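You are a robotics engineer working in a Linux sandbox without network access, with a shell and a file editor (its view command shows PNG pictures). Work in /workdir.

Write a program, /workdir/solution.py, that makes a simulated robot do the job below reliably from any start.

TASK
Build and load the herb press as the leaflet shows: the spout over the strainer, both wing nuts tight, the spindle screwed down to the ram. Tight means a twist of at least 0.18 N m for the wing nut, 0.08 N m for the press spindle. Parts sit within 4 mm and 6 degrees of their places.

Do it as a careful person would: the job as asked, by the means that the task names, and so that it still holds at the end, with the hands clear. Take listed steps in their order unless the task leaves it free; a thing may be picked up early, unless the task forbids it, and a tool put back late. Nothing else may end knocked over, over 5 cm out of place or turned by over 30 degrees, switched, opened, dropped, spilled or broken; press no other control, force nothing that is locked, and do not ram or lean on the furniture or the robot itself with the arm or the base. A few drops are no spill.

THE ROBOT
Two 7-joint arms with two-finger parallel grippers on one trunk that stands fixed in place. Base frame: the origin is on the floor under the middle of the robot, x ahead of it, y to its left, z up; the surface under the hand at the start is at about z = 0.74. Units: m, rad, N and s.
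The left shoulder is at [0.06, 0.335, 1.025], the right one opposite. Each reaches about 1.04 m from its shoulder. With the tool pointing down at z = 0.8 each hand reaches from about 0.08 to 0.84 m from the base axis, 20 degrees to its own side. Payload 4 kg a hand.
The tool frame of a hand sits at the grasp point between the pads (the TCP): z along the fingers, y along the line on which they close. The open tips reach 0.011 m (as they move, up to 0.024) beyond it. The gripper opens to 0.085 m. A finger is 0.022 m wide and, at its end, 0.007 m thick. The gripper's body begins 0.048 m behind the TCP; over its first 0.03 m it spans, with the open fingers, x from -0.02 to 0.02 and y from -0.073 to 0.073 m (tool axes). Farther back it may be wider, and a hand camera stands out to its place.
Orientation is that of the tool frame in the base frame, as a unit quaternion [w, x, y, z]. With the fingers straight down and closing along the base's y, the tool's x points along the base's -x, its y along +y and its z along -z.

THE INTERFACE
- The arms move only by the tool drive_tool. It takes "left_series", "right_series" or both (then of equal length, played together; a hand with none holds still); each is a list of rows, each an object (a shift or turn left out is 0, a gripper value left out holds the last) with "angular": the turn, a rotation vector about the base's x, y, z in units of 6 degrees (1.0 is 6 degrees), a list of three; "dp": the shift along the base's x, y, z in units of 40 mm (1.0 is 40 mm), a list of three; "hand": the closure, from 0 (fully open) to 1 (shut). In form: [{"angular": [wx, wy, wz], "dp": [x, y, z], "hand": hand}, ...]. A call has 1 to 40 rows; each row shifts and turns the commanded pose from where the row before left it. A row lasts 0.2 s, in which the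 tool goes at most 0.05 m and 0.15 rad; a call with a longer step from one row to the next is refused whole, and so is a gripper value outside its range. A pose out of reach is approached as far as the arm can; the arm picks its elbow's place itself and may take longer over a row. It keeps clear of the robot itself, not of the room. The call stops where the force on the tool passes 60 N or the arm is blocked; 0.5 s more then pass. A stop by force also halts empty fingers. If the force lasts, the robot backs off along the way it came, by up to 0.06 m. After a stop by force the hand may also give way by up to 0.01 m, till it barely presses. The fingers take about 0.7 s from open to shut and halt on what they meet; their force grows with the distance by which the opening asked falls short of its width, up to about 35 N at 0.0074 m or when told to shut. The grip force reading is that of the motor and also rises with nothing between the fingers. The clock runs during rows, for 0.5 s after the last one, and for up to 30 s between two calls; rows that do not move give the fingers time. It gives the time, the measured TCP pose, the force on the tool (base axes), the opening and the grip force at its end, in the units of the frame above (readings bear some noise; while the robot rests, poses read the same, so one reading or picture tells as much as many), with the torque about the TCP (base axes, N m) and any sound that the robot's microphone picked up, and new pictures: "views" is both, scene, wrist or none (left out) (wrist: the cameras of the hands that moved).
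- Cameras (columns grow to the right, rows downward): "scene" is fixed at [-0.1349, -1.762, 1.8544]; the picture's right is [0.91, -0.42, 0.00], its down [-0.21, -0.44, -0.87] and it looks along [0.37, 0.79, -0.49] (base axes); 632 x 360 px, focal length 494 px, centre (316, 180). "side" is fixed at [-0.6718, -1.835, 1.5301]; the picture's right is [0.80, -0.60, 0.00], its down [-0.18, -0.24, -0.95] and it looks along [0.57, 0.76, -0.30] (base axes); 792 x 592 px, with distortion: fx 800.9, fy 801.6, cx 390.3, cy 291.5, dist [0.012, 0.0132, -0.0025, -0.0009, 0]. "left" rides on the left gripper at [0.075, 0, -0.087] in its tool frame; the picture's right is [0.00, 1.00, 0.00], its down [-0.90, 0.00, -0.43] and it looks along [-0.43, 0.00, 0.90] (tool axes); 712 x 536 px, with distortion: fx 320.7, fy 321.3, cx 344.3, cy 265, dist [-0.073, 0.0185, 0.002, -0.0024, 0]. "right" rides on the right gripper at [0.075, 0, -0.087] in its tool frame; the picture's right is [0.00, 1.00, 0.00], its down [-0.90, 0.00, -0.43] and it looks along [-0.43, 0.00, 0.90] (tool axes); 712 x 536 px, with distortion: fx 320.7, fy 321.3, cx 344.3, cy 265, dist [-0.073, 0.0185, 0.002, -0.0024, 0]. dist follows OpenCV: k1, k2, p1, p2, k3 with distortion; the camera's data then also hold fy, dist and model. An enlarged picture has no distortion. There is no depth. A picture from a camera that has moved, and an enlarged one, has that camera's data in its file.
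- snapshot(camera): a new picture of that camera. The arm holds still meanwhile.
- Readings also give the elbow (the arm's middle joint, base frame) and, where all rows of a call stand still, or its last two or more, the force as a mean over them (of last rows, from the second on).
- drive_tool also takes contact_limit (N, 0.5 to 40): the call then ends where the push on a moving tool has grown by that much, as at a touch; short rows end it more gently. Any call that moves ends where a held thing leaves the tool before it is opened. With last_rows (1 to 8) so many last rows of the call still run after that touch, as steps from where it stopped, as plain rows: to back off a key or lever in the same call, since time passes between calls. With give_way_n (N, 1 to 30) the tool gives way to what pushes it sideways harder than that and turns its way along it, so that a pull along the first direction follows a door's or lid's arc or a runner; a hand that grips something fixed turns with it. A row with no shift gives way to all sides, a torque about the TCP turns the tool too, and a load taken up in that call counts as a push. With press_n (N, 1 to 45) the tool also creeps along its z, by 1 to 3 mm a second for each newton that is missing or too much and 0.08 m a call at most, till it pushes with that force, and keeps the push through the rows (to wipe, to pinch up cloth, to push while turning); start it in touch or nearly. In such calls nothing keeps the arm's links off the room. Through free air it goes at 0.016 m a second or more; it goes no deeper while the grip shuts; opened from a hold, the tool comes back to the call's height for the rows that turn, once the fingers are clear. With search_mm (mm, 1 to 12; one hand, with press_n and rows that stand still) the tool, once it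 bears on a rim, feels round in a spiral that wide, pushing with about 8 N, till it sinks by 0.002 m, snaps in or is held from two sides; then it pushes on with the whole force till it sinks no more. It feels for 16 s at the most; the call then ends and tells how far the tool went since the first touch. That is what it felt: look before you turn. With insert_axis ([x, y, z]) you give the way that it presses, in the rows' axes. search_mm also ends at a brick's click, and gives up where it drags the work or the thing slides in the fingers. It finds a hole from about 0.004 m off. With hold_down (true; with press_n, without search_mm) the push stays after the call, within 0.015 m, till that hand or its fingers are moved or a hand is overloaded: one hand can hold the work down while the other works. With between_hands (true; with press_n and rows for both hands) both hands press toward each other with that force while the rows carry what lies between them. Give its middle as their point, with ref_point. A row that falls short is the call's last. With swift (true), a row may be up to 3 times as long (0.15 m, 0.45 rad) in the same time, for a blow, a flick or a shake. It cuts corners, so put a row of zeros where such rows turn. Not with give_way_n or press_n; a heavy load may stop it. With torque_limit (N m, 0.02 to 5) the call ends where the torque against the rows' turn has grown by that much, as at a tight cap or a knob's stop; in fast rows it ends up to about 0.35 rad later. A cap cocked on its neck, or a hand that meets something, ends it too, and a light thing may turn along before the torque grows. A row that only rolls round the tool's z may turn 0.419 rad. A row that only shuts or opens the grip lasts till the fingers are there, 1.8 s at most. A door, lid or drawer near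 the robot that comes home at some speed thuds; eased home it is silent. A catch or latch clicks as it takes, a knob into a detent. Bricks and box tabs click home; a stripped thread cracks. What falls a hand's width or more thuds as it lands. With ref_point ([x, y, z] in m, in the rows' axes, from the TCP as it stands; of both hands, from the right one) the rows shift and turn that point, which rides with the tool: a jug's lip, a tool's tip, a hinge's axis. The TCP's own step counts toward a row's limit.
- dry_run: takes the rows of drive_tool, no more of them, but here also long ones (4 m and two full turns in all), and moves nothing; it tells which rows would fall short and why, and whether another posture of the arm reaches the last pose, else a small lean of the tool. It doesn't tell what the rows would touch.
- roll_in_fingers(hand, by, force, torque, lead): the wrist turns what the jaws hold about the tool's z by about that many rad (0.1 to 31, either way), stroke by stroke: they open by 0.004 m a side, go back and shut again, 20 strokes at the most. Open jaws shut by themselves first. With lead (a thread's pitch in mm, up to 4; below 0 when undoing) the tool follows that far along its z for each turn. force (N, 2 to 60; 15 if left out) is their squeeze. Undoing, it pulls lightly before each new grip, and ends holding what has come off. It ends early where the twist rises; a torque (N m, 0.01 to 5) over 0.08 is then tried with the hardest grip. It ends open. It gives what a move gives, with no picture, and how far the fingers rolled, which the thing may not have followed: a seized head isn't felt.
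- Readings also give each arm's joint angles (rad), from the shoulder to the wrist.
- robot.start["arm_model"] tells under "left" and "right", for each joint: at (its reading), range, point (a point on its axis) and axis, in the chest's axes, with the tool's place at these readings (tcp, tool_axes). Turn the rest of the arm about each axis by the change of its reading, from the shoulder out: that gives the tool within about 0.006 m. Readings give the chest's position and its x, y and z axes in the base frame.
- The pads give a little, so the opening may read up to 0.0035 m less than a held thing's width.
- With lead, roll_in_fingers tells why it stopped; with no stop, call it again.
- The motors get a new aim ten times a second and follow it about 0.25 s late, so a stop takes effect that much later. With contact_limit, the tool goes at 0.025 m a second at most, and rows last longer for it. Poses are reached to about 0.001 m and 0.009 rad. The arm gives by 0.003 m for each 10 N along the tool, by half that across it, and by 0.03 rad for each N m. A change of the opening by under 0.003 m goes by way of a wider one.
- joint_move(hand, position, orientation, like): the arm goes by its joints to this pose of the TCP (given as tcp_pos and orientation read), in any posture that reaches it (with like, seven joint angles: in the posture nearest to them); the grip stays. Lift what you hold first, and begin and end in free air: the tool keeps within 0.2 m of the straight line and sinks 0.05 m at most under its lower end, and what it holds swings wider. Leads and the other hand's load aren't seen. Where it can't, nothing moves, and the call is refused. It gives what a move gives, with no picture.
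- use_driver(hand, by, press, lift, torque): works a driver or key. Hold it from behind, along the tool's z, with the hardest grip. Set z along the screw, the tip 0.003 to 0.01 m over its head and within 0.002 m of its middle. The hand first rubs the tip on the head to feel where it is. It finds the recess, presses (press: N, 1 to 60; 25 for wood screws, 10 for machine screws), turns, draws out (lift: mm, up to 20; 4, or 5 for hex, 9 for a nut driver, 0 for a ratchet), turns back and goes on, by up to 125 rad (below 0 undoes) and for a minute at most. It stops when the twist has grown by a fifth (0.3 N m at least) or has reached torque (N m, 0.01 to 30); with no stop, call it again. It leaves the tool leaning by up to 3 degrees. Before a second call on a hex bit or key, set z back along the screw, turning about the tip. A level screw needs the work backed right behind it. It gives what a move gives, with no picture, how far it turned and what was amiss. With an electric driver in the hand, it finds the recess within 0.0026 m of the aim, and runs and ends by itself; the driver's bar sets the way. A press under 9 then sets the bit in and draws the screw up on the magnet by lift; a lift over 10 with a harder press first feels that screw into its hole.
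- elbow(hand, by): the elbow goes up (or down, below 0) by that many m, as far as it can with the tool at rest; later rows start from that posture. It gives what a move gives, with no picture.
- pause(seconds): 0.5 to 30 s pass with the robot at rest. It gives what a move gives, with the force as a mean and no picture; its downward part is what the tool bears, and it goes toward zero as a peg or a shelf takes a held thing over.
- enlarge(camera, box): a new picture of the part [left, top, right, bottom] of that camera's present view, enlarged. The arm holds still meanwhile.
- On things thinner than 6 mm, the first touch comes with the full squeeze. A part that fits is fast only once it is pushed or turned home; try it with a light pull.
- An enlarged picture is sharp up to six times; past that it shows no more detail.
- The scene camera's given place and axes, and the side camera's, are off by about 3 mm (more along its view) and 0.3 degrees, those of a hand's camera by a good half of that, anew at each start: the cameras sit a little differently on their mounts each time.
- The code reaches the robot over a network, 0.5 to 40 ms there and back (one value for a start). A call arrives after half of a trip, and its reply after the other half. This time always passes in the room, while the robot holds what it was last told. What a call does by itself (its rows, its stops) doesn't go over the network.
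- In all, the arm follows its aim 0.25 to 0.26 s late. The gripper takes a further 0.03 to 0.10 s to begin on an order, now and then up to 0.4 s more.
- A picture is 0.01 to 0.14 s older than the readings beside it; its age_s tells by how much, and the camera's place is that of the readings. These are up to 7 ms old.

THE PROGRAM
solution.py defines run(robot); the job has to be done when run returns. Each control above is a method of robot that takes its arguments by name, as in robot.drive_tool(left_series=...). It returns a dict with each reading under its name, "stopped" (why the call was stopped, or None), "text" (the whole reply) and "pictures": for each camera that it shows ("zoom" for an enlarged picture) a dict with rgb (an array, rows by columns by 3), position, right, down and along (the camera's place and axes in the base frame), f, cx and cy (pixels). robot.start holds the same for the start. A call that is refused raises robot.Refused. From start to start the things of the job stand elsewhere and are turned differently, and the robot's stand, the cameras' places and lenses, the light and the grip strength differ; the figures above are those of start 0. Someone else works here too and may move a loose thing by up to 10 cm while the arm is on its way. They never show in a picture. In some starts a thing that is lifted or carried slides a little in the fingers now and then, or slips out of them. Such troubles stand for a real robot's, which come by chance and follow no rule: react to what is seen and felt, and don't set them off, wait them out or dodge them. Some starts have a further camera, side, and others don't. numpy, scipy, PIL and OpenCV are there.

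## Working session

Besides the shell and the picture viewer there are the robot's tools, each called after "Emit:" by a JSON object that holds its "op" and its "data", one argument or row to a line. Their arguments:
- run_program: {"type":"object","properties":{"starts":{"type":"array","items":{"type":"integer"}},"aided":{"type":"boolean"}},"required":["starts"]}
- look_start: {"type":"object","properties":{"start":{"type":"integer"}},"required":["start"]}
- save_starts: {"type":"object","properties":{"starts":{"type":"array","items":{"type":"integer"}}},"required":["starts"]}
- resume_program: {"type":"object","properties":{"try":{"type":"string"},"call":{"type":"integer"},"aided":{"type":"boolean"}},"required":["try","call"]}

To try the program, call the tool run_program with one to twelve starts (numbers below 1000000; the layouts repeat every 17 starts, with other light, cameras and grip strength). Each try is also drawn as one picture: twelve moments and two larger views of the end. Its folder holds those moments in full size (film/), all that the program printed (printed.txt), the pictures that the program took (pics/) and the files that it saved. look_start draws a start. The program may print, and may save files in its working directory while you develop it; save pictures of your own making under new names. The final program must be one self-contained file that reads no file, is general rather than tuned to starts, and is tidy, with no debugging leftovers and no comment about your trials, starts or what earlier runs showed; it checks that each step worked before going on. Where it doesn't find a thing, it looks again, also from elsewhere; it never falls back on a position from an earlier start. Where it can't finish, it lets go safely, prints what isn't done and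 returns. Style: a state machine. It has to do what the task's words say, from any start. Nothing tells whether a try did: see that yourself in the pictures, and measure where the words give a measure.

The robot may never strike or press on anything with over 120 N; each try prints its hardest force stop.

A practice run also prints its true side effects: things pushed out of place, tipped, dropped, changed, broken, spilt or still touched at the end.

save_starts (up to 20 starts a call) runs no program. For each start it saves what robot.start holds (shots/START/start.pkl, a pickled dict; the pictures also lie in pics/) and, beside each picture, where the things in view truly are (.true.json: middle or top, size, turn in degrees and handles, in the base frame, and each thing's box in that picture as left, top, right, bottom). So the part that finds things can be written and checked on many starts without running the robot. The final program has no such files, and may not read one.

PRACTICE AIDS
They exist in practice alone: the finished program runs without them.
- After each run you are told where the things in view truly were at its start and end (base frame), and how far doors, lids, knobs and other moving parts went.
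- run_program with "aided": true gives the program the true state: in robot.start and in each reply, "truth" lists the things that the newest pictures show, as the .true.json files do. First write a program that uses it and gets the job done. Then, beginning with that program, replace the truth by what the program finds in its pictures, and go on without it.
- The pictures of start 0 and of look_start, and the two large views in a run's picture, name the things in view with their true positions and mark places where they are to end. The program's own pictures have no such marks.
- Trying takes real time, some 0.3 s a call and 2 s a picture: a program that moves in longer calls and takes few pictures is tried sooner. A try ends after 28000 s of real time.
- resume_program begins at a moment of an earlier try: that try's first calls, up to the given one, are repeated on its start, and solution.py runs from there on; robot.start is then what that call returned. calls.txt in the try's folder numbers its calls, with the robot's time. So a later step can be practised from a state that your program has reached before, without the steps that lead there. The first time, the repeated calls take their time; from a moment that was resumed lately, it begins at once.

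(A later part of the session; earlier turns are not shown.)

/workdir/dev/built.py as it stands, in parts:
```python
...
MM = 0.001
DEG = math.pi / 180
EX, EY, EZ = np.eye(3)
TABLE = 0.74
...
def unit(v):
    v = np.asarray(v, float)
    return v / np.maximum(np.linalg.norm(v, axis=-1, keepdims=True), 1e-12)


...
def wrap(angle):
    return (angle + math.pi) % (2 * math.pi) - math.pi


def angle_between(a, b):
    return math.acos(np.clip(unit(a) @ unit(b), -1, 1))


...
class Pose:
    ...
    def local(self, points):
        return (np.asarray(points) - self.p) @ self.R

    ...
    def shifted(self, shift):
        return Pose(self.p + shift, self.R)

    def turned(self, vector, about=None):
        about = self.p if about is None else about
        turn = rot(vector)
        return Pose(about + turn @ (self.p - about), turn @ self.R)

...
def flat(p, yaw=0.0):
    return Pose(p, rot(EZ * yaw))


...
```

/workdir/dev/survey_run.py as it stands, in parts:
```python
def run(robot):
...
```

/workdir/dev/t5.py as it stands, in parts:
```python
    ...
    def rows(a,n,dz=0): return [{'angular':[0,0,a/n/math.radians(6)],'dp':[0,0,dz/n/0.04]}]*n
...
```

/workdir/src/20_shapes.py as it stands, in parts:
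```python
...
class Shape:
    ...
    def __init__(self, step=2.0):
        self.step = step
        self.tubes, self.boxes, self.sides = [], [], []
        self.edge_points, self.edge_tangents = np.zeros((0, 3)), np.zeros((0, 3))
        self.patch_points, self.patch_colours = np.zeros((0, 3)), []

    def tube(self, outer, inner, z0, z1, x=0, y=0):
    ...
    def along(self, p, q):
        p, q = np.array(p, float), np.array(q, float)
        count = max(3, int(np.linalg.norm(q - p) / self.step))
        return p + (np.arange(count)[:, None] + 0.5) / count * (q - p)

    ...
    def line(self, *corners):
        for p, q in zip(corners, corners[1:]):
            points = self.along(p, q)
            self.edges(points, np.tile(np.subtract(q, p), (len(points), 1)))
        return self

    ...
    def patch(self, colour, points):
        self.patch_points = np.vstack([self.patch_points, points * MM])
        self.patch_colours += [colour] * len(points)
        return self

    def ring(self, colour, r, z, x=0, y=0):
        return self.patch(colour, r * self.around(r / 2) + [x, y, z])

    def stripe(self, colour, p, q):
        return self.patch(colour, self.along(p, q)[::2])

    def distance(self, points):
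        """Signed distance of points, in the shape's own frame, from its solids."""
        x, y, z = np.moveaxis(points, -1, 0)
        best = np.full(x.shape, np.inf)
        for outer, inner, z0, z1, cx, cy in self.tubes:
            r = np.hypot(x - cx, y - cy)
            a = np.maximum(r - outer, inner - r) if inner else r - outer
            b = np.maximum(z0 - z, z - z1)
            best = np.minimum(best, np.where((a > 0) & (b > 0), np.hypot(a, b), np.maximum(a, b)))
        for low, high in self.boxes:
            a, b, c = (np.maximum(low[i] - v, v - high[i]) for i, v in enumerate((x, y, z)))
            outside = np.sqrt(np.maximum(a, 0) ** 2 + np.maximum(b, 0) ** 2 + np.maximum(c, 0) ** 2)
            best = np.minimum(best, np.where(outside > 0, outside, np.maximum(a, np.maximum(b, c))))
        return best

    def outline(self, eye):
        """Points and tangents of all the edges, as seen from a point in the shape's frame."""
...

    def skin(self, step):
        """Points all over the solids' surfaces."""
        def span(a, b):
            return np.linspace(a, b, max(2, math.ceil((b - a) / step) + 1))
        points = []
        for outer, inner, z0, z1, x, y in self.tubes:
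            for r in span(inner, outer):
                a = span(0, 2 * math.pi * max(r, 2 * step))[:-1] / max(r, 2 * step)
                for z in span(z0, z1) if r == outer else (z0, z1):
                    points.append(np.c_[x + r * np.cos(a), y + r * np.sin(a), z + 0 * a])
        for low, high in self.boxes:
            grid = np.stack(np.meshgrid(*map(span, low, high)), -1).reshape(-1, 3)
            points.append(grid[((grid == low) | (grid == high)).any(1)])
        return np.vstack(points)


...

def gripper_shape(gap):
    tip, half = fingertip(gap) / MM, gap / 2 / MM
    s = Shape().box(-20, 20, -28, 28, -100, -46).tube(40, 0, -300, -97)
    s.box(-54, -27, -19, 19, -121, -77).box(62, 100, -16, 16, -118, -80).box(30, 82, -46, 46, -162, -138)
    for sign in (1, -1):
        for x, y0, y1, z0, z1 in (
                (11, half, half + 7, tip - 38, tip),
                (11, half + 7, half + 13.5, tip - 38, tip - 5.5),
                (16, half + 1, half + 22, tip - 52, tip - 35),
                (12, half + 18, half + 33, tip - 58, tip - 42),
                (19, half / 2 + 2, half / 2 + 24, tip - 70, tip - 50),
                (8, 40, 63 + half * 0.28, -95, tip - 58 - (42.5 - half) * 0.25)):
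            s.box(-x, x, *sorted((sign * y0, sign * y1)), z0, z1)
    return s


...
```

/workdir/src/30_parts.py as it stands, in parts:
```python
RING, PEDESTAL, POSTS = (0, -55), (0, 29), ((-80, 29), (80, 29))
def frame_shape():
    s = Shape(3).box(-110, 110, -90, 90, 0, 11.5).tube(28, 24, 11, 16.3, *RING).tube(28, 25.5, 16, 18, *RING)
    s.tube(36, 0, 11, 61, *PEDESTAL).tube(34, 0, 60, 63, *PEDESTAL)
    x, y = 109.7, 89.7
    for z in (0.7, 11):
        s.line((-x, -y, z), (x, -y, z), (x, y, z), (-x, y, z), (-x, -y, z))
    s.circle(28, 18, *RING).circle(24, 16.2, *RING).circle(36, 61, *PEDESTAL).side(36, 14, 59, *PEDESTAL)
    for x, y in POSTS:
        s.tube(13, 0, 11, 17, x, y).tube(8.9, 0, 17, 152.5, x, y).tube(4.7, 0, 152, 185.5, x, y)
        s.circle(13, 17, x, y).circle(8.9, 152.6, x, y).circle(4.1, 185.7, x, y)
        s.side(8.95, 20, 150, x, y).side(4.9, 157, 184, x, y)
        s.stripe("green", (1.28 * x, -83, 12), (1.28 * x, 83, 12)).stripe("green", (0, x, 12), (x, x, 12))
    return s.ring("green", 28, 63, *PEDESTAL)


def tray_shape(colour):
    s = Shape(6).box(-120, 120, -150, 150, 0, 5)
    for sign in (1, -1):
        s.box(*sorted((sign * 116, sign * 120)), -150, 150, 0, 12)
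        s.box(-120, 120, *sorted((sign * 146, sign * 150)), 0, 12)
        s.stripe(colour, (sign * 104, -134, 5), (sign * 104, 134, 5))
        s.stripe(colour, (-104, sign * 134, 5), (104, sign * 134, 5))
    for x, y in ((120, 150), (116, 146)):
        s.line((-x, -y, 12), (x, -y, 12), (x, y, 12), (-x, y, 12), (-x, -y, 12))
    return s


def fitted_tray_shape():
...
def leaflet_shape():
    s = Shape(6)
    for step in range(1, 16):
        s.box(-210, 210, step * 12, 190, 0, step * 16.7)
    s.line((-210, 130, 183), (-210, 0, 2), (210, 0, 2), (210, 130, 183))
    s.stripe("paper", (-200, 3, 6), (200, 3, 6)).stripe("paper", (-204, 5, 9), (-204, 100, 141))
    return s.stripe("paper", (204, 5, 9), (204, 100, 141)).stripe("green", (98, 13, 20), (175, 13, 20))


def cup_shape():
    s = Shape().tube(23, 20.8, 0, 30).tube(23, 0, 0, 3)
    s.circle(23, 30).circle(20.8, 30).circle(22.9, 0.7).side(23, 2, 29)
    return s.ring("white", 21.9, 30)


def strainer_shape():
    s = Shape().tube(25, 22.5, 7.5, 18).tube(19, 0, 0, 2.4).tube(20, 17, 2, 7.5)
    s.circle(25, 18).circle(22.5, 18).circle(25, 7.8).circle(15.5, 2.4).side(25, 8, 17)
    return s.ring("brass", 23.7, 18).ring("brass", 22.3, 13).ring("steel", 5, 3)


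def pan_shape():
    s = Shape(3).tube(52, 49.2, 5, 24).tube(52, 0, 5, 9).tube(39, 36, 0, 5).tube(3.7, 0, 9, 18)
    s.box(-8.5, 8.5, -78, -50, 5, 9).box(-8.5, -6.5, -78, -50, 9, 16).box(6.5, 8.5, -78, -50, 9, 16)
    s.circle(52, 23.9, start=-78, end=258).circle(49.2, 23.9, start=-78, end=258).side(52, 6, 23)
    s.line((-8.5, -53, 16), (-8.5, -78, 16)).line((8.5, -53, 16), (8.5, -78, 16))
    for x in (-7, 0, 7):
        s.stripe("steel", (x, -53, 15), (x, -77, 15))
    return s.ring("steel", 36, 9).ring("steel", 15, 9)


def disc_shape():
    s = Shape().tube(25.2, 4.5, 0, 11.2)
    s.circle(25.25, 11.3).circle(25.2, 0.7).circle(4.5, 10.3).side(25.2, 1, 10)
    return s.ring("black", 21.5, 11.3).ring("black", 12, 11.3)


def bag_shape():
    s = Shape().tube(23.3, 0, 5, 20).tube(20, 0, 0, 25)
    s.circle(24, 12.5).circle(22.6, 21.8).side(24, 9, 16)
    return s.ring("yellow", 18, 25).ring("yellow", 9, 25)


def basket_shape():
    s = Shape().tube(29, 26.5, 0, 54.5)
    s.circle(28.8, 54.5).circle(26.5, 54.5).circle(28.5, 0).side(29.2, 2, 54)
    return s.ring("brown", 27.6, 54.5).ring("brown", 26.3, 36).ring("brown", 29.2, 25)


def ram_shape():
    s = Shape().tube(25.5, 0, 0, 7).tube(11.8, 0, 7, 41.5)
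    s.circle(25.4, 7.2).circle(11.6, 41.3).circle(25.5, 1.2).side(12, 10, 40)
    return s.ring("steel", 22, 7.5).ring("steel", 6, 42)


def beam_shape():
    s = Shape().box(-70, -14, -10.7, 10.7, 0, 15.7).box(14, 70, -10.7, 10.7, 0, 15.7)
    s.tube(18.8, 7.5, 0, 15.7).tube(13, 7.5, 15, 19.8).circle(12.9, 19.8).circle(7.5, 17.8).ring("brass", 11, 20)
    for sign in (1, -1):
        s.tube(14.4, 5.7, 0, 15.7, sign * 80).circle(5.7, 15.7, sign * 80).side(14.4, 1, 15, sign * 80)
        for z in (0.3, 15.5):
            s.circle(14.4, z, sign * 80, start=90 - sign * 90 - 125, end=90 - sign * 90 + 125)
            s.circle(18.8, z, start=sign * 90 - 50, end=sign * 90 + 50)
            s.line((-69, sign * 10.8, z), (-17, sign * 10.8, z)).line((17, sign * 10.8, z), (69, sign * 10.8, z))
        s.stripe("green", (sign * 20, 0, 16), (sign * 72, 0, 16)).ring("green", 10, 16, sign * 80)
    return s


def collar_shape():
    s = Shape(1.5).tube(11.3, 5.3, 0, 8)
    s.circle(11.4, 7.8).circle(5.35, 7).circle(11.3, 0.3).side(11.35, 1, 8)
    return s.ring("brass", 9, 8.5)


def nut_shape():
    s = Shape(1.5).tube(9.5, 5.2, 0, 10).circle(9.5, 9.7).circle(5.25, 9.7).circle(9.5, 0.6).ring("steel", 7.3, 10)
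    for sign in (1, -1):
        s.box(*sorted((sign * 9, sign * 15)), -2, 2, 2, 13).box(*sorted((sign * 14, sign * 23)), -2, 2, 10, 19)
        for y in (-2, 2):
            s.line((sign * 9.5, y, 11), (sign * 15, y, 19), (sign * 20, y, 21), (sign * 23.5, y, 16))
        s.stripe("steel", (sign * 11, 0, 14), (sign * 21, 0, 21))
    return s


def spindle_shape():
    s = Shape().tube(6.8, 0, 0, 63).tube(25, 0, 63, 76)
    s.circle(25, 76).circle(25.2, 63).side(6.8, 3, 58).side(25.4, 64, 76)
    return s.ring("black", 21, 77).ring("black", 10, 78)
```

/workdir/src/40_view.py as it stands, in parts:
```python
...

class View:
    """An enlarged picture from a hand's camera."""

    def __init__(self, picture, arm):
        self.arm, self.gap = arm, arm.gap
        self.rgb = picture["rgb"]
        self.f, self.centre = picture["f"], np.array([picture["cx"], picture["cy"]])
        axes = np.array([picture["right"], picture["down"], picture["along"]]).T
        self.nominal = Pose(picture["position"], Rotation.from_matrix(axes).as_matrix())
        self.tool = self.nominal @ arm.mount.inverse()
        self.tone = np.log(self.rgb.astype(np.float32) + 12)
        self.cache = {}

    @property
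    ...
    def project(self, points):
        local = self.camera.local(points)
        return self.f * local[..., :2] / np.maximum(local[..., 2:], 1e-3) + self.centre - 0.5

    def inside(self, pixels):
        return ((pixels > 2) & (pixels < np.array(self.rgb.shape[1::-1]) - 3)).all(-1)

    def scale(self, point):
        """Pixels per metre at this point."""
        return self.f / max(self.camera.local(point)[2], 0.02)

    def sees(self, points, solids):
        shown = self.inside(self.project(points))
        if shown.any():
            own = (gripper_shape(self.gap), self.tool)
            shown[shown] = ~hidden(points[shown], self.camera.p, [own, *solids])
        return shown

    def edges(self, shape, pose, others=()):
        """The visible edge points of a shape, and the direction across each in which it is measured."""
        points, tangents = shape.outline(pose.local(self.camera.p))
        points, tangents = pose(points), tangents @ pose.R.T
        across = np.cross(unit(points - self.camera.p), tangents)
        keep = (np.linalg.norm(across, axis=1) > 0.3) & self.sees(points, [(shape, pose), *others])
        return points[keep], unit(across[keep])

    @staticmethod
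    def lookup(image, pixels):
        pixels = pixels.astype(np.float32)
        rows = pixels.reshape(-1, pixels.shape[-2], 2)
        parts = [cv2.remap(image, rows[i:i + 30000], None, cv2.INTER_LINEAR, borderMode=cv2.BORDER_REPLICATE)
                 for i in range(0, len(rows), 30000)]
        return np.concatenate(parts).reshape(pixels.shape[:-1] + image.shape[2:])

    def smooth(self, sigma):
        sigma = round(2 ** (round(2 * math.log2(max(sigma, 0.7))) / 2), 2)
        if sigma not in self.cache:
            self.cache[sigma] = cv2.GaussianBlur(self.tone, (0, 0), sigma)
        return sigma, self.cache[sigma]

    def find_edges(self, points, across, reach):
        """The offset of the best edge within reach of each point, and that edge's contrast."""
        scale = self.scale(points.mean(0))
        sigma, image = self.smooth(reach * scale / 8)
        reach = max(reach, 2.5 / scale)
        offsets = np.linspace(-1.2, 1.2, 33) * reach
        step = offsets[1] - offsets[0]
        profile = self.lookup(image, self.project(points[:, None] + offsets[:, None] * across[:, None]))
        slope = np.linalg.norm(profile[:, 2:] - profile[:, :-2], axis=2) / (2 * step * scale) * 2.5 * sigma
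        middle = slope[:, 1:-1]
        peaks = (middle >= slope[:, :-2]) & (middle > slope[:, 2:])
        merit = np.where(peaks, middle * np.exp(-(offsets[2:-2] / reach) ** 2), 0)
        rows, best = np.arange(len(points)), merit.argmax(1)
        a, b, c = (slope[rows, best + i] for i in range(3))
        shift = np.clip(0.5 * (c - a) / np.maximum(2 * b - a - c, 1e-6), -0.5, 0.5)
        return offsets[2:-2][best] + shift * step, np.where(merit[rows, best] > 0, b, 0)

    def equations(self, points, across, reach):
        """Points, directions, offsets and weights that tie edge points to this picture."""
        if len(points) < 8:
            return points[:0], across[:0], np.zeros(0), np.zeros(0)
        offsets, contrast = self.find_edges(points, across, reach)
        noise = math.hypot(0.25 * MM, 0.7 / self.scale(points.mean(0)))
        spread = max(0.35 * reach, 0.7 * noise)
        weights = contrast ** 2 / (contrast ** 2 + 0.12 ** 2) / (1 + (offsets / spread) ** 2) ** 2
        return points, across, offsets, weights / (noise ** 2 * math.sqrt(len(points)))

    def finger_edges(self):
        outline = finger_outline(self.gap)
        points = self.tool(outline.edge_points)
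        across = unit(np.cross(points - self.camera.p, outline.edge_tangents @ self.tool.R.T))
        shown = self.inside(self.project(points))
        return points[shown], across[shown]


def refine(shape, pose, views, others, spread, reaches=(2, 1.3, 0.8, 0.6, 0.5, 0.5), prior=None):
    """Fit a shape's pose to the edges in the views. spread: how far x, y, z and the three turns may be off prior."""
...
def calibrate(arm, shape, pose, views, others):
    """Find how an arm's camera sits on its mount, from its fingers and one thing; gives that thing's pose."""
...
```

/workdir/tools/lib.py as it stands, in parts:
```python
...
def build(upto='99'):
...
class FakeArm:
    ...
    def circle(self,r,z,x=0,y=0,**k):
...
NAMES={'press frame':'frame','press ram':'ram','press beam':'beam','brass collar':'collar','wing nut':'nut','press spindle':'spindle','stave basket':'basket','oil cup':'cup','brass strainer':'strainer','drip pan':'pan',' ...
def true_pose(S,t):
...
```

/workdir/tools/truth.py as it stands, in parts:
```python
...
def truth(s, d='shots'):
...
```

```bash
cd /workdir && python3 - <<'E'
p=open('src/30_parts.py').read()
def rep(a,b):
    global p
    assert p.count(a)==1,a
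    p=p.replace(a,b)
rep('''s.stripe("green", (1.28 * x, -83, 12), (1.28 * x, 83, 12)).stripe("green", (0, x, 12), (x, x, 12))''','''s.ring("steel", 11, 17, x, y)''')
rep('''return s.ring("green", 28, 63, *PEDESTAL)''','''return s.ring("green", 28, 63, *PEDESTAL).border("green", 102, 82, 12).border("not green", 119, 99, 12)''')
rep('''        s.stripe(colour, (sign * 104, -134, 5), (sign * 104, 134, 5))
        s.stripe(colour, (-104, sign * 134, 5), (104, sign * 134, 5))
''','')
rep('''(-x, y, 12), (-x, -y, 12))
    return s
''','''(-x, y, 12), (-x, -y, 12))
    return s.border(colour, 107, 137, 5).border("not " + colour, 129, 159, 5)
''')
rep('''    s.stripe("paper", (-200, 3, 6), (200, 3, 6)).stripe("paper", (-204, 5, 9), (-204, 100, 141))
    return s.stripe("paper", (204, 5, 9), (204, 100, 141)).stripe("green", (98, 13, 20), (175, 13, 20))''','''    s.stripe("paper", (-200, 4, 6), (200, 4, 6)).stripe("wood", (-200, -9, 0), (200, -9, 0))
    for sign in (1, -1):
        s.stripe("paper", (sign * 203, 5, 9), (sign * 203, 50, 72))
        s.stripe("not paper", (sign * 220, 5, 0), (sign * 220, 30, 0))
    return s''')
rep('''s.ring("white", 21.9, 30)''','''s.ring("white", 21.9, 30).ring("grey", 12, 30).ring("not white", 30, 30)''')
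rep('''.ring("steel", 5, 3)''','''.ring("grey", 5, 3).ring("not brass", 32, 18)''')
rep('''    for x in (-7, 0, 7):
        s.stripe("steel", (x, -53, 15), (x, -77, 15))
    return s.ring("steel", 36, 9).ring("steel", 15, 9)''','''    for x in (-6, 0, 6):
        s.stripe("grey", (x, -57, 14), (x, -77, 14))
    return s.ring("steel", 40, 12).ring("not steel", 60, 24)''')
rep('''.ring("black", 12, 11.3)''','''.ring("black", 12, 11.3).ring("not black", 32, 11.3)''')
rep('''.ring("yellow", 9, 25)''','''.ring("yellow", 7, 25).ring("not yellow", 31, 20)''')
rep('''.ring("brown", 26.3, 36).ring("brown", 29.2, 25)''','''.ring("brown", 27.6, 30).ring("not brown", 36, 54.5)''')
rep('''.ring("steel", 6, 42)''','''.ring("grey", 6, 42).ring("not steel", 32, 7.5)''')
rep('''.ring("green", 10, 16, sign * 80)''','''.ring("green", 10, 16, sign * 80)
        s.stripe("not green", (-90, sign * 28, 16), (90, sign * 28, 16))''')
rep('''s.ring("brass", 9, 8.5)''','''s.ring("brass", 8.5, 8.5).ring("not brass", 17, 8.5)''')
rep('''        s.stripe("steel", (sign * 11, 0, 14), (sign * 21, 0, 21))''','''        s.stripe("grey", (sign * 11, 0, 14), (sign * 23, 0, 21))
        s.stripe("not steel", (-16, sign * 15, 10), (16, sign * 15, 10))''')
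rep('''.ring("black", 10, 78)''','''.ring("black", 10, 78).ring("not black", 33, 77)''')
p+='''

@dataclass(eq=False)
class Kind:
    """A kind of thing. fold: how often it repeats in a turn about its axis (0: it is round)."""
    name: str
    shape: Shape
    fold: int = 0
    heights: tuple = (2.5,)
    slack: tuple = (3, 2)
    count: int = 1


FRAME = Kind("press frame", frame_shape(), 1, (0,), (0, 0))
TEAL_TRAY = Kind("teal tray", tray_shape("teal"), 2, (0,), (0, 0))
CREAM_TRAY = Kind("cream tray", fitted_tray_shape(), 1, (0,), (0, 0))
LEAFLET = Kind("leaflet", leaflet_shape(), 1, (0,), (0, 0))
CUP = Kind("oil cup", cup_shape())
STRAINER = Kind("strainer", strainer_shape(), slack=(3, 5))
PAN = Kind("drip pan", pan_shape(), 1)
DISC = Kind("drain disc", disc_shape())
BAG = Kind("herb bag", bag_shape())
BASKET = Kind("stave basket", basket_shape())
RAM = Kind("ram", ram_shape())
BEAM = Kind("beam", beam_shape(), 2, (2.5, 13), (5, 8))
COLLAR = Kind("collar", collar_shape(), count=2)
NUT = Kind("wing nut", nut_shape(), 2, slack=(3, 8), count=2)
SPINDLE = Kind("spindle", spindle_shape())
FIXTURES = (FRAME, TEAL_TRAY, CREAM_TRAY, LEAFLET)
PARTS = (CUP, STRAINER, PAN, DISC, BAG, BASKET, RAM, BEAM, COLLAR, NUT, SPINDLE)

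# Mean and spread of log(red / green), log(blue / green) and log(green), counted from the table's wood.
COLOURS = {
    "wood": ((0, 0, -0.1), (0.03, 0.035, 0.4)),
    "cream": ((-0.09, 0.12, 0.15), (0.025, 0.03, 0.35)),
    "teal": ((-0.68, 0.26, -0.35), (0.12, 0.04, 0.35)),
    "green": ((-0.47, 0.05, -0.5), (0.08, 0.04, 0.3)),
    "black": ((-0.13, 0.25, -0.95), (0.04, 0.05, 0.22)),
    "steel": ((-0.11, 0.215, -0.2), (0.035, 0.035, 0.25)),
    "grey": ((-0.11, 0.215, -0.3), (0.045, 0.04, 0.5)),
    "white": ((-0.12, 0.21, 0.2), (0.04, 0.035, 0.28)),
    "paper": ((-0.11, 0.2, 0.25), (0.035, 0.05, 0.35)),
    "brass": ((0.08, -0.46, -0.45), (0.06, 0.13, 0.3)),
    "yellow": ((0.04, -0.36, -0.08), (0.03, 0.05, 0.22)),
    "brown": ((0.12, -0.11, -0.5), (0.045, 0.07, 0.35)),
}
'''
open('src/30_parts.py','w').write(p)
p=open('src/20_shapes.py').read()
rep('''        self.patch_points, self.patch_colours = np.zeros((0, 3)), []
''','''        self.patches = {}
''')
rep('''        self.patch_points = np.vstack([self.patch_points, points * MM])
        self.patch_colours += [colour] * len(points)
''','''        self.patches[colour] = np.vstack([self.patches.get(colour, points[:0]), points * MM])
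''')
rep('''    def distance(self, points):
        """Signed distance of points, in the shape's own frame, from its solids."""''','''    def border(self, colour, x, y, z):
        corners = [(-x, -y, z), (x, -y, z), (x, y, z), (-x, y, z), (-x, -y, z)]
        return self.patch(colour, np.vstack([self.along(p, q)[::4] for p, q in zip(corners, corners[1:])]))

    def distance(self, points, stretch=1):
        """Signed distance of points, in the shape's own frame, from its solids; heights count stretch times."""''')
rep('''b = np.maximum(z0 - z, z - z1)''','''b = stretch * np.maximum(z0 - z, z - z1)''')
rep('''for i, v in enumerate((x, y, z)))
''','''for i, v in enumerate((x, y, z)))
            c = stretch * c
''')
rep('''    def skin(self, step):''','''    @lru_cache(64)
    def skin(self, step):''')
rep('''def gripper_shape(gap):''','''@lru_cache(64)
def gripper_shape(gap):''')
open('src/20_shapes.py','w').write(p)
p=open('src/40_view.py').read()
rep('''        self.tone = np.log(self.rgb.astype(np.float32) + 12)
        self.cache = {}
''','')
a=p.index("    def smooth(self"); b=p.index("    def find_edges")
p=p[:a]+'''    @staticmethod
    def blur_step(sigma):
        return 2 ** (round(2 * math.log2(max(sigma, 0.7))) / 2)

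    @lru_cache(48)
    def tone(self, sigma):
        """The logarithm of the picture, blurred."""
        return cv2.GaussianBlur(np.log(self.rgb.astype(np.float32) + 12), (0, 0), sigma)

    @lru_cache(24)
    def grain(self, sigma):
        """The way that edges run at each pixel, as the cosine and sine of twice their angle; weak ones count less."""
        fine = self.blur_step(sigma / 2)
        gx, gy = (cv2.Sobel(self.tone(fine), cv2.CV_32F, dx, 1 - dx) * (2.5 * fine / 8) for dx in (1, 0))
        xx, yy, xy = (cv2.transform(g, np.ones((1, 3))) for g in (gx * gx, gy * gy, gx * gy))
        energy = xx + yy + 0.15 ** 2
        return cv2.GaussianBlur(cv2.merge([(xx - yy) / energy, 2 * xy / energy]), (0, 0), sigma)

    def likeness(self, colour, tones):
        """How much these tones look like the colour, from 0 to 1."""
        if colour.startswith("not "):
            return 1 - self.likeness(colour[4:], tones)
        mean, spread = COLOURS[colour]
        off = (hue_and_level(tones) - (self.arm.wood + mean).astype(np.float32)) / np.float32(spread)
        return 1 / (1 + (np.einsum("...i,...i", off, off) / 4.5) ** 2)

    @lru_cache(32)
    def colour_image(self, colour):
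        return self.likeness(colour, self.tone(1))

    @cached_property
    def unblocked(self):
        """The pixels that the hand's own fingers leave free."""
        mask = np.ones(self.rgb.shape[:2], np.float32)
        for box in gripper_shape(self.gap).boxes:
            corners = self.tool(np.stack(np.meshgrid(*box.T), -1).reshape(-1, 3))
            if self.camera.local(corners)[:, 2].min() > 0.02:
                hull = cv2.convexHull(self.project(corners).astype(np.int32))
                cv2.fillConvexPoly(mask, hull, 0)
        return mask

    def onto_plane(self, image, corner, cell, size):
        """An image of this view laid out on a level grid."""
        camera = self.camera
        lens = np.array([[self.f, 0, self.centre[0] - 0.5], [0, self.f, self.centre[1] - 0.5], [0, 0, 1]])
        mapping = lens @ camera.R.T @ np.array([EY * cell, EX * cell, corner - camera.p]).T
        return cv2.warpPerspective(image, mapping, size[::-1], flags=cv2.INTER_LINEAR | cv2.WARP_INVERSE_MAP)

'''+p[b:]
rep('''        sigma, image = self.smooth(reach * scale / 8)
''','''        sigma = self.blur_step(reach * scale / 8)
''')
rep('''self.lookup(image, self.project(points[:, None] + offsets''','''self.lookup(self.tone(sigma), self.project(points[:, None] + offsets''')
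rep('''class View:''','''def hue_and_level(tones):
    return np.stack([tones[..., 0] - tones[..., 1], tones[..., 2] - tones[..., 1], tones[..., 1]], -1)


def wood_tone(views):
    """The table's colour as one camera renders it."""
    grid = np.stack(np.meshgrid(np.arange(0.4, 0.8, 0.01), np.arange(-0.5, 0.5, 0.01), [TABLE]), -1).reshape(-1, 3)
    pixels = [(view, view.project(grid)) for view in views]
    tones = hue_and_level(np.vstack([v.lookup(v.tone(1), px)[v.inside(px)] for v, px in pixels]))
    middle = np.array([0.17, -0.3, 5])
    for radius in (0.15, 0.1, 0.06, 0.04, 0.04):
        off = np.linalg.norm(tones[:, :2] - middle[:2], axis=1)
        middle = np.median(tones[off <= max(radius, np.percentile(off, 5))], axis=0)
    return middle


class View:''')
rep('''        self.arm, self.gap = arm, arm.gap
''','''        self.arm, self.gap = arm, round(arm.gap, 4)
''')
open('src/40_view.py','w').write(p)
E
cat > src/45_search.py <<'E'


# ---------------------------------------------------------------- finding things

WHOLE_TABLE = ((0.2, -0.72), (1.05, 0.72))


def thin(rows, most):
    return rows[::max(1, math.ceil(len(rows) / most))]


def matches(shape, pose, steps, views, others, blur):
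    """How well edges and colours agree with the views after each step (shift and turn), and how much is in sight."""
    pivot = pose(shape.middle)
    turns = Rotation.from_rotvec(steps[:, 3:]).as_matrix().transpose(0, 2, 1)

    def moved(points):
        return (points - pivot) @ turns + (pivot + steps[:, None, :3])

    edges, sight = np.zeros(len(steps)), 1e-6
    sums, counts = dict.fromkeys(shape.patches, 0.05), dict.fromkeys(shape.patches, 0.1)
    for view in views:
        points, across = (thin(a, 110) for a in view.edges(shape, pose, others, 330))
        if len(points) < 8:
            continue
        weight = min(1, len(points) / min(60, len(shape.edge_points) / 2))
        pixels = view.project(moved(points))
        u, v = np.moveaxis(unit(view.project(moved(points + MM * across)) - pixels), -1, 0)
        grain = view.lookup(view.grain(view.blur_step(blur * view.scale(pivot))), pixels)
        edges += weight * (grain[..., 0] * (u * u - v * v) + grain[..., 1] * 2 * u * v).mean(1)
        sight += weight
        for colour, patch in shape.patches.items():
            points = pose(thin(patch, 36))
            points = points[view.sees(points + 2 * MM * pose.axis, [(shape, pose), *others])]
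            if len(points):
                share = len(points) / len(thin(patch, 36))
                tones = view.lookup(view.tone(view.blur_step(0.5 * MM * view.scale(pivot))), view.project(moved(points)))
                sums[colour] = sums[colour] + share * view.likeness(colour, tones).mean(1)
                counts[colour] += share
    colours = math.prod(sums[c] / counts[c] for c in sums) ** (1 / len(sums))
    return edges / sight, colours + 0 * edges, sight


def quality(shape, pose, views, others):
    """How surely the views show the shape at this pose, from 0 to 1, and how many views' worth of it is in sight."""
    edges, colours, sight = matches(shape, pose, np.zeros((1, 6)), views, others, 0.5 * MM)
    return max(edges[0], 0) * colours[0], sight


def seek(shape, pose, views, others, spread, rounds=4):
    """The best match near a pose, by rounds of trials that draw together round the better ones."""
    random = np.random.default_rng(0)
    spread = np.array(spread, float)
    lever = np.array([1, 1, 1] + [shape.radius / 2] * 3)
    mixing, count = np.diag(spread), 60 * int((spread * lever > 0.5 * MM).sum())
    for _ in range(rounds):
        steps = random.standard_normal((count, 6)) @ mixing
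        steps[0] = 0
        blur = np.clip(0.4 * np.linalg.norm(mixing * lever, axis=0).max(), 0.5 * MM, 2.5 * MM)
        edges, colours, _ = matches(shape, pose, steps, views, others, blur)
        best = steps[np.argsort(-(edges + 0.5 * colours))[:count // 10]]
        step = best[:len(best) // 3].mean(0)
        values, vectors = np.linalg.eigh((best - step).T @ (best - step) / len(best) + np.diag(0.1 * spread) ** 2)
        mixing = np.sqrt(np.maximum(values, 0))[:, None] * vectors.T
        pose = pose.turned(step[3:], pose(shape.middle)).shifted(step[:3])
    return pose


def colour_hints(shape, stances, views, region, most):
    """Poses, among the stances shifted about the region, at which the views show the shape's colours."""
    cell = 2 * MM if shape.radius < 0.12 else 4 * MM
    margin = math.ceil((shape.radius + 0.1 * (shape.radius > 0.2) + 0.02) / cell)
    inner = tuple(int(n) for n in np.subtract(region[1], region[0]) / cell)
    corner, size = np.array(region[0]) - margin * cell, tuple(n + 2 * margin for n in inner)

    @lru_cache(None)
    def plan(colour, level):
        origin = np.r_[corner, level * 2 * cell]
        seen = np.array([v.onto_plane(v.unblocked, origin, cell, size) for v in views])
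        like = np.array([v.onto_plane(v.colour_image(colour), origin, cell, size) for v in views]) * seen
        return (like.sum(0) + 0.03) / (seen.sum(0) + 0.1)

    best, which = np.zeros(inner, np.float32), np.zeros(inner, int)
    for index, stance in enumerate(stances):
        score = 1
        for colour, patch in shape.patches.items():
            points, total = stance(thin(patch, 32)), 0
            for x, y, z in points:
                i, j = margin + round(x / cell), margin + round(y / cell)
                layer = plan(colour.removeprefix("not "), round(z / (2 * cell)))
                total = total + layer[i:i + inner[0], j:j + inner[1]]
            score = score * (1 - total / len(points) if colour.startswith("not ") else total / len(points))
        which[score > best] = index
        best = np.maximum(best, score)
    hints = []
    for _ in range(most):
        i, j = np.unravel_index(best.argmax(), inner)
        if best[i, j] <= 0 or hints and best[i, j] < 0.25 * hints[0][0]:
            break
        hints.append((best[i, j], stances[which[i, j]].shifted([region[0][0] + i * cell, region[0][1] + j * cell, 0])))
        cv2.circle(best, (int(j), int(i)), int(0.7 * shape.radius / cell), 0, -1)
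    return [pose for _, pose in hints]


def candidates(kind, views, others, region=WHOLE_TABLE):
    """Places where a thing of this kind may stand upright or nearly so, as (quality, pose)."""
    shape = kind.shape
    turn = 2 * math.pi / kind.fold if kind.fold else 0
    count = max(1, round(turn / np.clip(0.012 / shape.radius, 4 * DEG, 15 * DEG)))
    stances = [flat(EZ * (TABLE + z * MM), turn * i / count) for z in kind.heights for i in range(count)]
    hints = colour_hints(shape, stances, views, region, 1 if kind in FIXTURES else 3 * kind.count + 1)
    if kind in (FRAME, CREAM_TRAY):
        hints += [pose.turned(EZ * math.pi) for pose in hints]
    rise, lean = kind.slack[0] * MM + 1e-5, kind.slack[1] * DEG + 1e-5
    shift = 6 * MM if kind in FIXTURES else 3 * MM
    spread = np.array([shift, shift, rise, lean, lean, 0.6 * turn / count + 1e-5])
    found = []
    for hint in hints:
        near = [v for v in views if v.inside(v.project(hint(shape.skin(0.02)))).mean() > 0.3]
        pose = refine(shape, seek(shape, hint, near, others, spread), near, others, spread, (1.5, 1, 0.8, 0.8))
        merit, sight = quality(shape, pose, near, others)
        found.append((merit * min(1, sight), pose))
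    return sorted(found, key=lambda entry: -entry[0])
E
python3 - <<'E'
p=open('/workdir/src/40_view.py').read()
a='''    def edges(self, shape, pose, others=()):
        """The visible edge points of a shape, and the direction across each in which it is measured."""
        points, tangents = shape.outline(pose.local(self.camera.p))
'''
assert a in p
p=p.replace(a,'''    def edges(self, shape, pose, others, most=700):
        """The visible edge points of a shape, and the direction across each in which it is measured."""
        points, tangents = (thin(a, most) for a in shape.outline(pose.local(self.camera.p)))
''')
open('/workdir/src/40_view.py','w').write(p)
E
cat > dev/t10.py <<'E'
import sys; sys.path.insert(0,'/workdir/tools')
from lib import *
S=build('45'); from built import *
import time
np.set_printoptions(precision=1,suppress=True,linewidth=150)
K=dict(frame=FRAME,teal=TEAL_TRAY,cream=CREAM_TRAY,cup=CUP,strainer=STRAINER,pan=PAN,disc=DISC,bag=BAG,basket=BASKET,ram=RAM,beam=BEAM,collar=COLLAR,nut=NUT,spindle=SPINDLE)
for s in map(int,sys.argv[1:]):
    V=pickle.load(open(f'data/survey{s}.pkl','rb')); t0=time.time()
    arms={h:FakeArm(S,h) for h in('left','right')}
    views=[View(z,arms[h]) for h,z,p,R,g in V]
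    for a in arms.values(): a.wood=wood_tone([v for v in views if v.arm is a])
    T=[(K[true_pose(S,t)[0]],true_pose(S,t)[1],t['tilt']) for t in truth(s) if t['name'] in NAMES]
    others=[]; line=[]
    for k in FIXTURES+PARTS:
        t1=time.time(); c=candidates(k,views,others)
        if k is FRAME:
            for a in arms.values(): calibrate(a,k.shape,c[0][1],[v for v in views if v.arm is a],[])
        if k in FIXTURES: others.append((k.shape,c[0][1]))
        tr=[(p,tl) for kk,p,tl in T if kk is k]; good=[];bad=[]
        for q,p in c:
            d=[(np.linalg.norm((p(k.shape.middle)-x(k.shape.middle))[:2])*1000,x,tl) for x,tl in tr]
            if d and min(d,key=lambda e:e[0])[0]<8:
                e,x,tl=min(d,key=lambda e:e[0]); dy=abs(wrap((p.yaw-x.yaw)*k.fold)/max(k.fold,1))/DEG
                if dy<30: good.append('%.2f(%.1f z%.1f y%.0f t%.0f/%d)'%(q,e,(p.p[2]-x.p[2])*1000,dy,angle_between(p.axis,EZ)/DEG,tl)); continue
            bad.append('%.2f'%q+(str((p.p[:2]*100).round())+'%.0f'%(p.yaw/DEG) if not bad else ''))
        line.append(f"{k.name.split()[-1]} {' '.join(good)}{' MISS' if len(good)<len(tr) else ''}{' x'+bad[0] if bad else ''}")
    print(s,'%.0fs'%(time.time()-t0),'; '.join(line),flush=True)
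E
python3 dev/t10.py 0 & sleep 1; python3 dev/t10.py 12; wait
```

```text
12 49s frame 0.35(1.1 z-0.0 y0 t0/0) x0.07[51. -8.]98; tray 0.61(0.5 z-0.0 y0 t0/0); tray 0.63(0.6 z-0.0 y0 t0/0) x0.54[ 47. -38.]93; leaflet  x0.52[ 71. -32.]-86; cup 0.60(0.5 z-0.5 y0 t1/0) x0.09[22. 19.]0; strainer 0.58(0.3 z-0.0 y0 t1/0) x0.03[ 92. -69.]0; pan 0.66(0.8 z-0.2 y1 t1/1) x0.09[20. 41.]147; disc 0.75(1.0 z-0.4 y0 t2/0) x0.09[22. -3.]-0; bag 0.56(0.9 z-1.6 y0 t4/0) 0.16(8.0 z8.5 y0 t3/0) x0.15[35.  6.]0; basket 0.27(0.8 z0.1 y0 t3/0) x0.07[ 35. -22.]-0; ram 0.58(0.8 z-0.7 y0 t1/0) x0.08[23. 20.]0; beam 0.58(0.3 z0.5 y0 t19/19) x0.02[36.  6.]134; collar 0.68(1.0 z-0.1 y0 t0/0) 0.55(0.2 z-0.5 y0 t1/0) x0.38[ 45. -46.]-0; nut 0.44(1.0 z-0.6 y1 t2/0) MISS x0.13[28. -0.]127; spindle 0.56(0.5 z-1.7 y0 t1/0) x0.21[ 23. -11.]-0
0 63s frame 0.39(1.6 z0.0 y0 t0/0) x0.06[59. -6.]89; tray 0.60(1.9 z0.0 y0 t0/0); tray 0.62(1.1 z0.0 y0 t0/0) x0.55[ 54. -36.]90; leaflet  x0.55[ 82. -32.]-80; cup 0.64(0.8 z-0.5 y0 t1/0) x0.13[60. 34.]-0; strainer 0.47(0.8 z-0.9 y0 t1/0) x0.00[ 20. -68.]0; pan 0.65(1.2 z-0.9 y2 t0/0) x0.08[30. 19.]-87; disc 0.70(1.3 z-1.6 y0 t1/0) x0.12[ 60. -57.]-0; bag 0.53(0.6 z-2.1 y0 t6/0) x0.01[ 92. -63.]-0; basket 0.32(2.2 z-0.9 y0 t1/0) x0.06[77.  7.]0; ram 0.41(0.7 z-1.6 y0 t0/0) x0.25[44. 11.]-0; beam 0.52(0.7 z-1.1 y0 t20/20); collar 0.63(0.6 z-0.1 y0 t1/0) 0.42(0.4 z-0.8 y0 t2/0) x0.11[42. -3.]-0; nut 0.38(0.2 z-0.5 y0 t13/14) MISS x0.10[ 80. -19.]124; spindle 0.58(1.0 z-2.5 y0 t0/0) x0.06[ 27. -11.]-0
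```

```bash
cd /workdir && cat > dev/t11.py <<'E'
import sys; sys.path.insert(0,'/workdir/tools')
from lib import *
S=build('45'); from built import *
import cProfile,pstats
np.set_printoptions(precision=3,suppress=True,linewidth=150)
V=pickle.load(open(f'data/survey0.pkl','rb'))
arms={h:FakeArm(S,h) for h in('left','right')}
views=[View(z,arms[h]) for h,z,p,R,g in V]
for a in arms.values(): a.wood=wood_tone([v for v in views if v.arm is a])
def go():
    others=[]
    for k in FIXTURES: others.append((k.shape,candidates(k,views,others)[0][1]))
    for q,p in candidates(NUT,views,others): print(round(q,2),p.p)
    candidates(RAM,views,others)
cProfile.run('go()','/tmp/prof'); pstats.Stats('/tmp/prof').sort_stats('tottime').print_stats(12)
E
python3 dev/t11.py | cut -c1-150
```

```text
0.07 [ 0.789 -0.141  0.744]
0.06 [ 0.784 -0.159  0.748]
0.02 [ 0.581 -0.665  0.742]
0.01 [ 0.759 -0.665  0.741]
0.0 [ 0.956 -0.41   0.74 ]
0.0 [ 0.832 -0.162  0.74 ]
0.0 [ 1.016 -0.37   0.74 ]
Mon Dec 21 20:19:02 2026    /tmp/prof

         955565 function calls (955271 primitive calls) in 21.784 seconds

   Ordered by: internal time
   List reduced from 278 to 12 due to restriction <12>

   ncalls  tottime  percall  cumtime  percall filename:lineno(function)
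     3430    6.767    0.002    9.609    0.003 /workdir/dev/built.py:150(distance)
   124020    2.536    0.000    2.536    0.000 /workdir/dev/built.py:160(<genexpr>)
        6    1.930    0.322    4.609    0.768 /workdir/dev/built.py:696(colour_hints)
     1211    1.261    0.001   12.048    0.010 /workdir/dev/built.py:426(hidden)
 1002/744    0.829    0.001    1.522    0.002 /workdir/dev/built.py:526(likeness)
      272    0.727    0.003    0.727    0.003 {warpPerspective}
     8319    0.634    0.000    0.638    0.000 /workdir/dev/built.py:59(local)
     2876    0.626    0.000    0.994    0.000 /workdir/dev/built.py:474(project)
    34909    0.524    0.000    0.524    0.000 {method 'reduce' of 'numpy.ufunc' objects}
     1196    0.480    0.000    0.480    0.000 /workdir/dev/built.py:644(moved)
       49    0.448    0.009    1.254    0.026 /workdir/dev/built.py:517(grain)
      744    0.350    0.000    0.350    0.000 {built-in method numpy._core._multiarray_umath.c_einsum}
```

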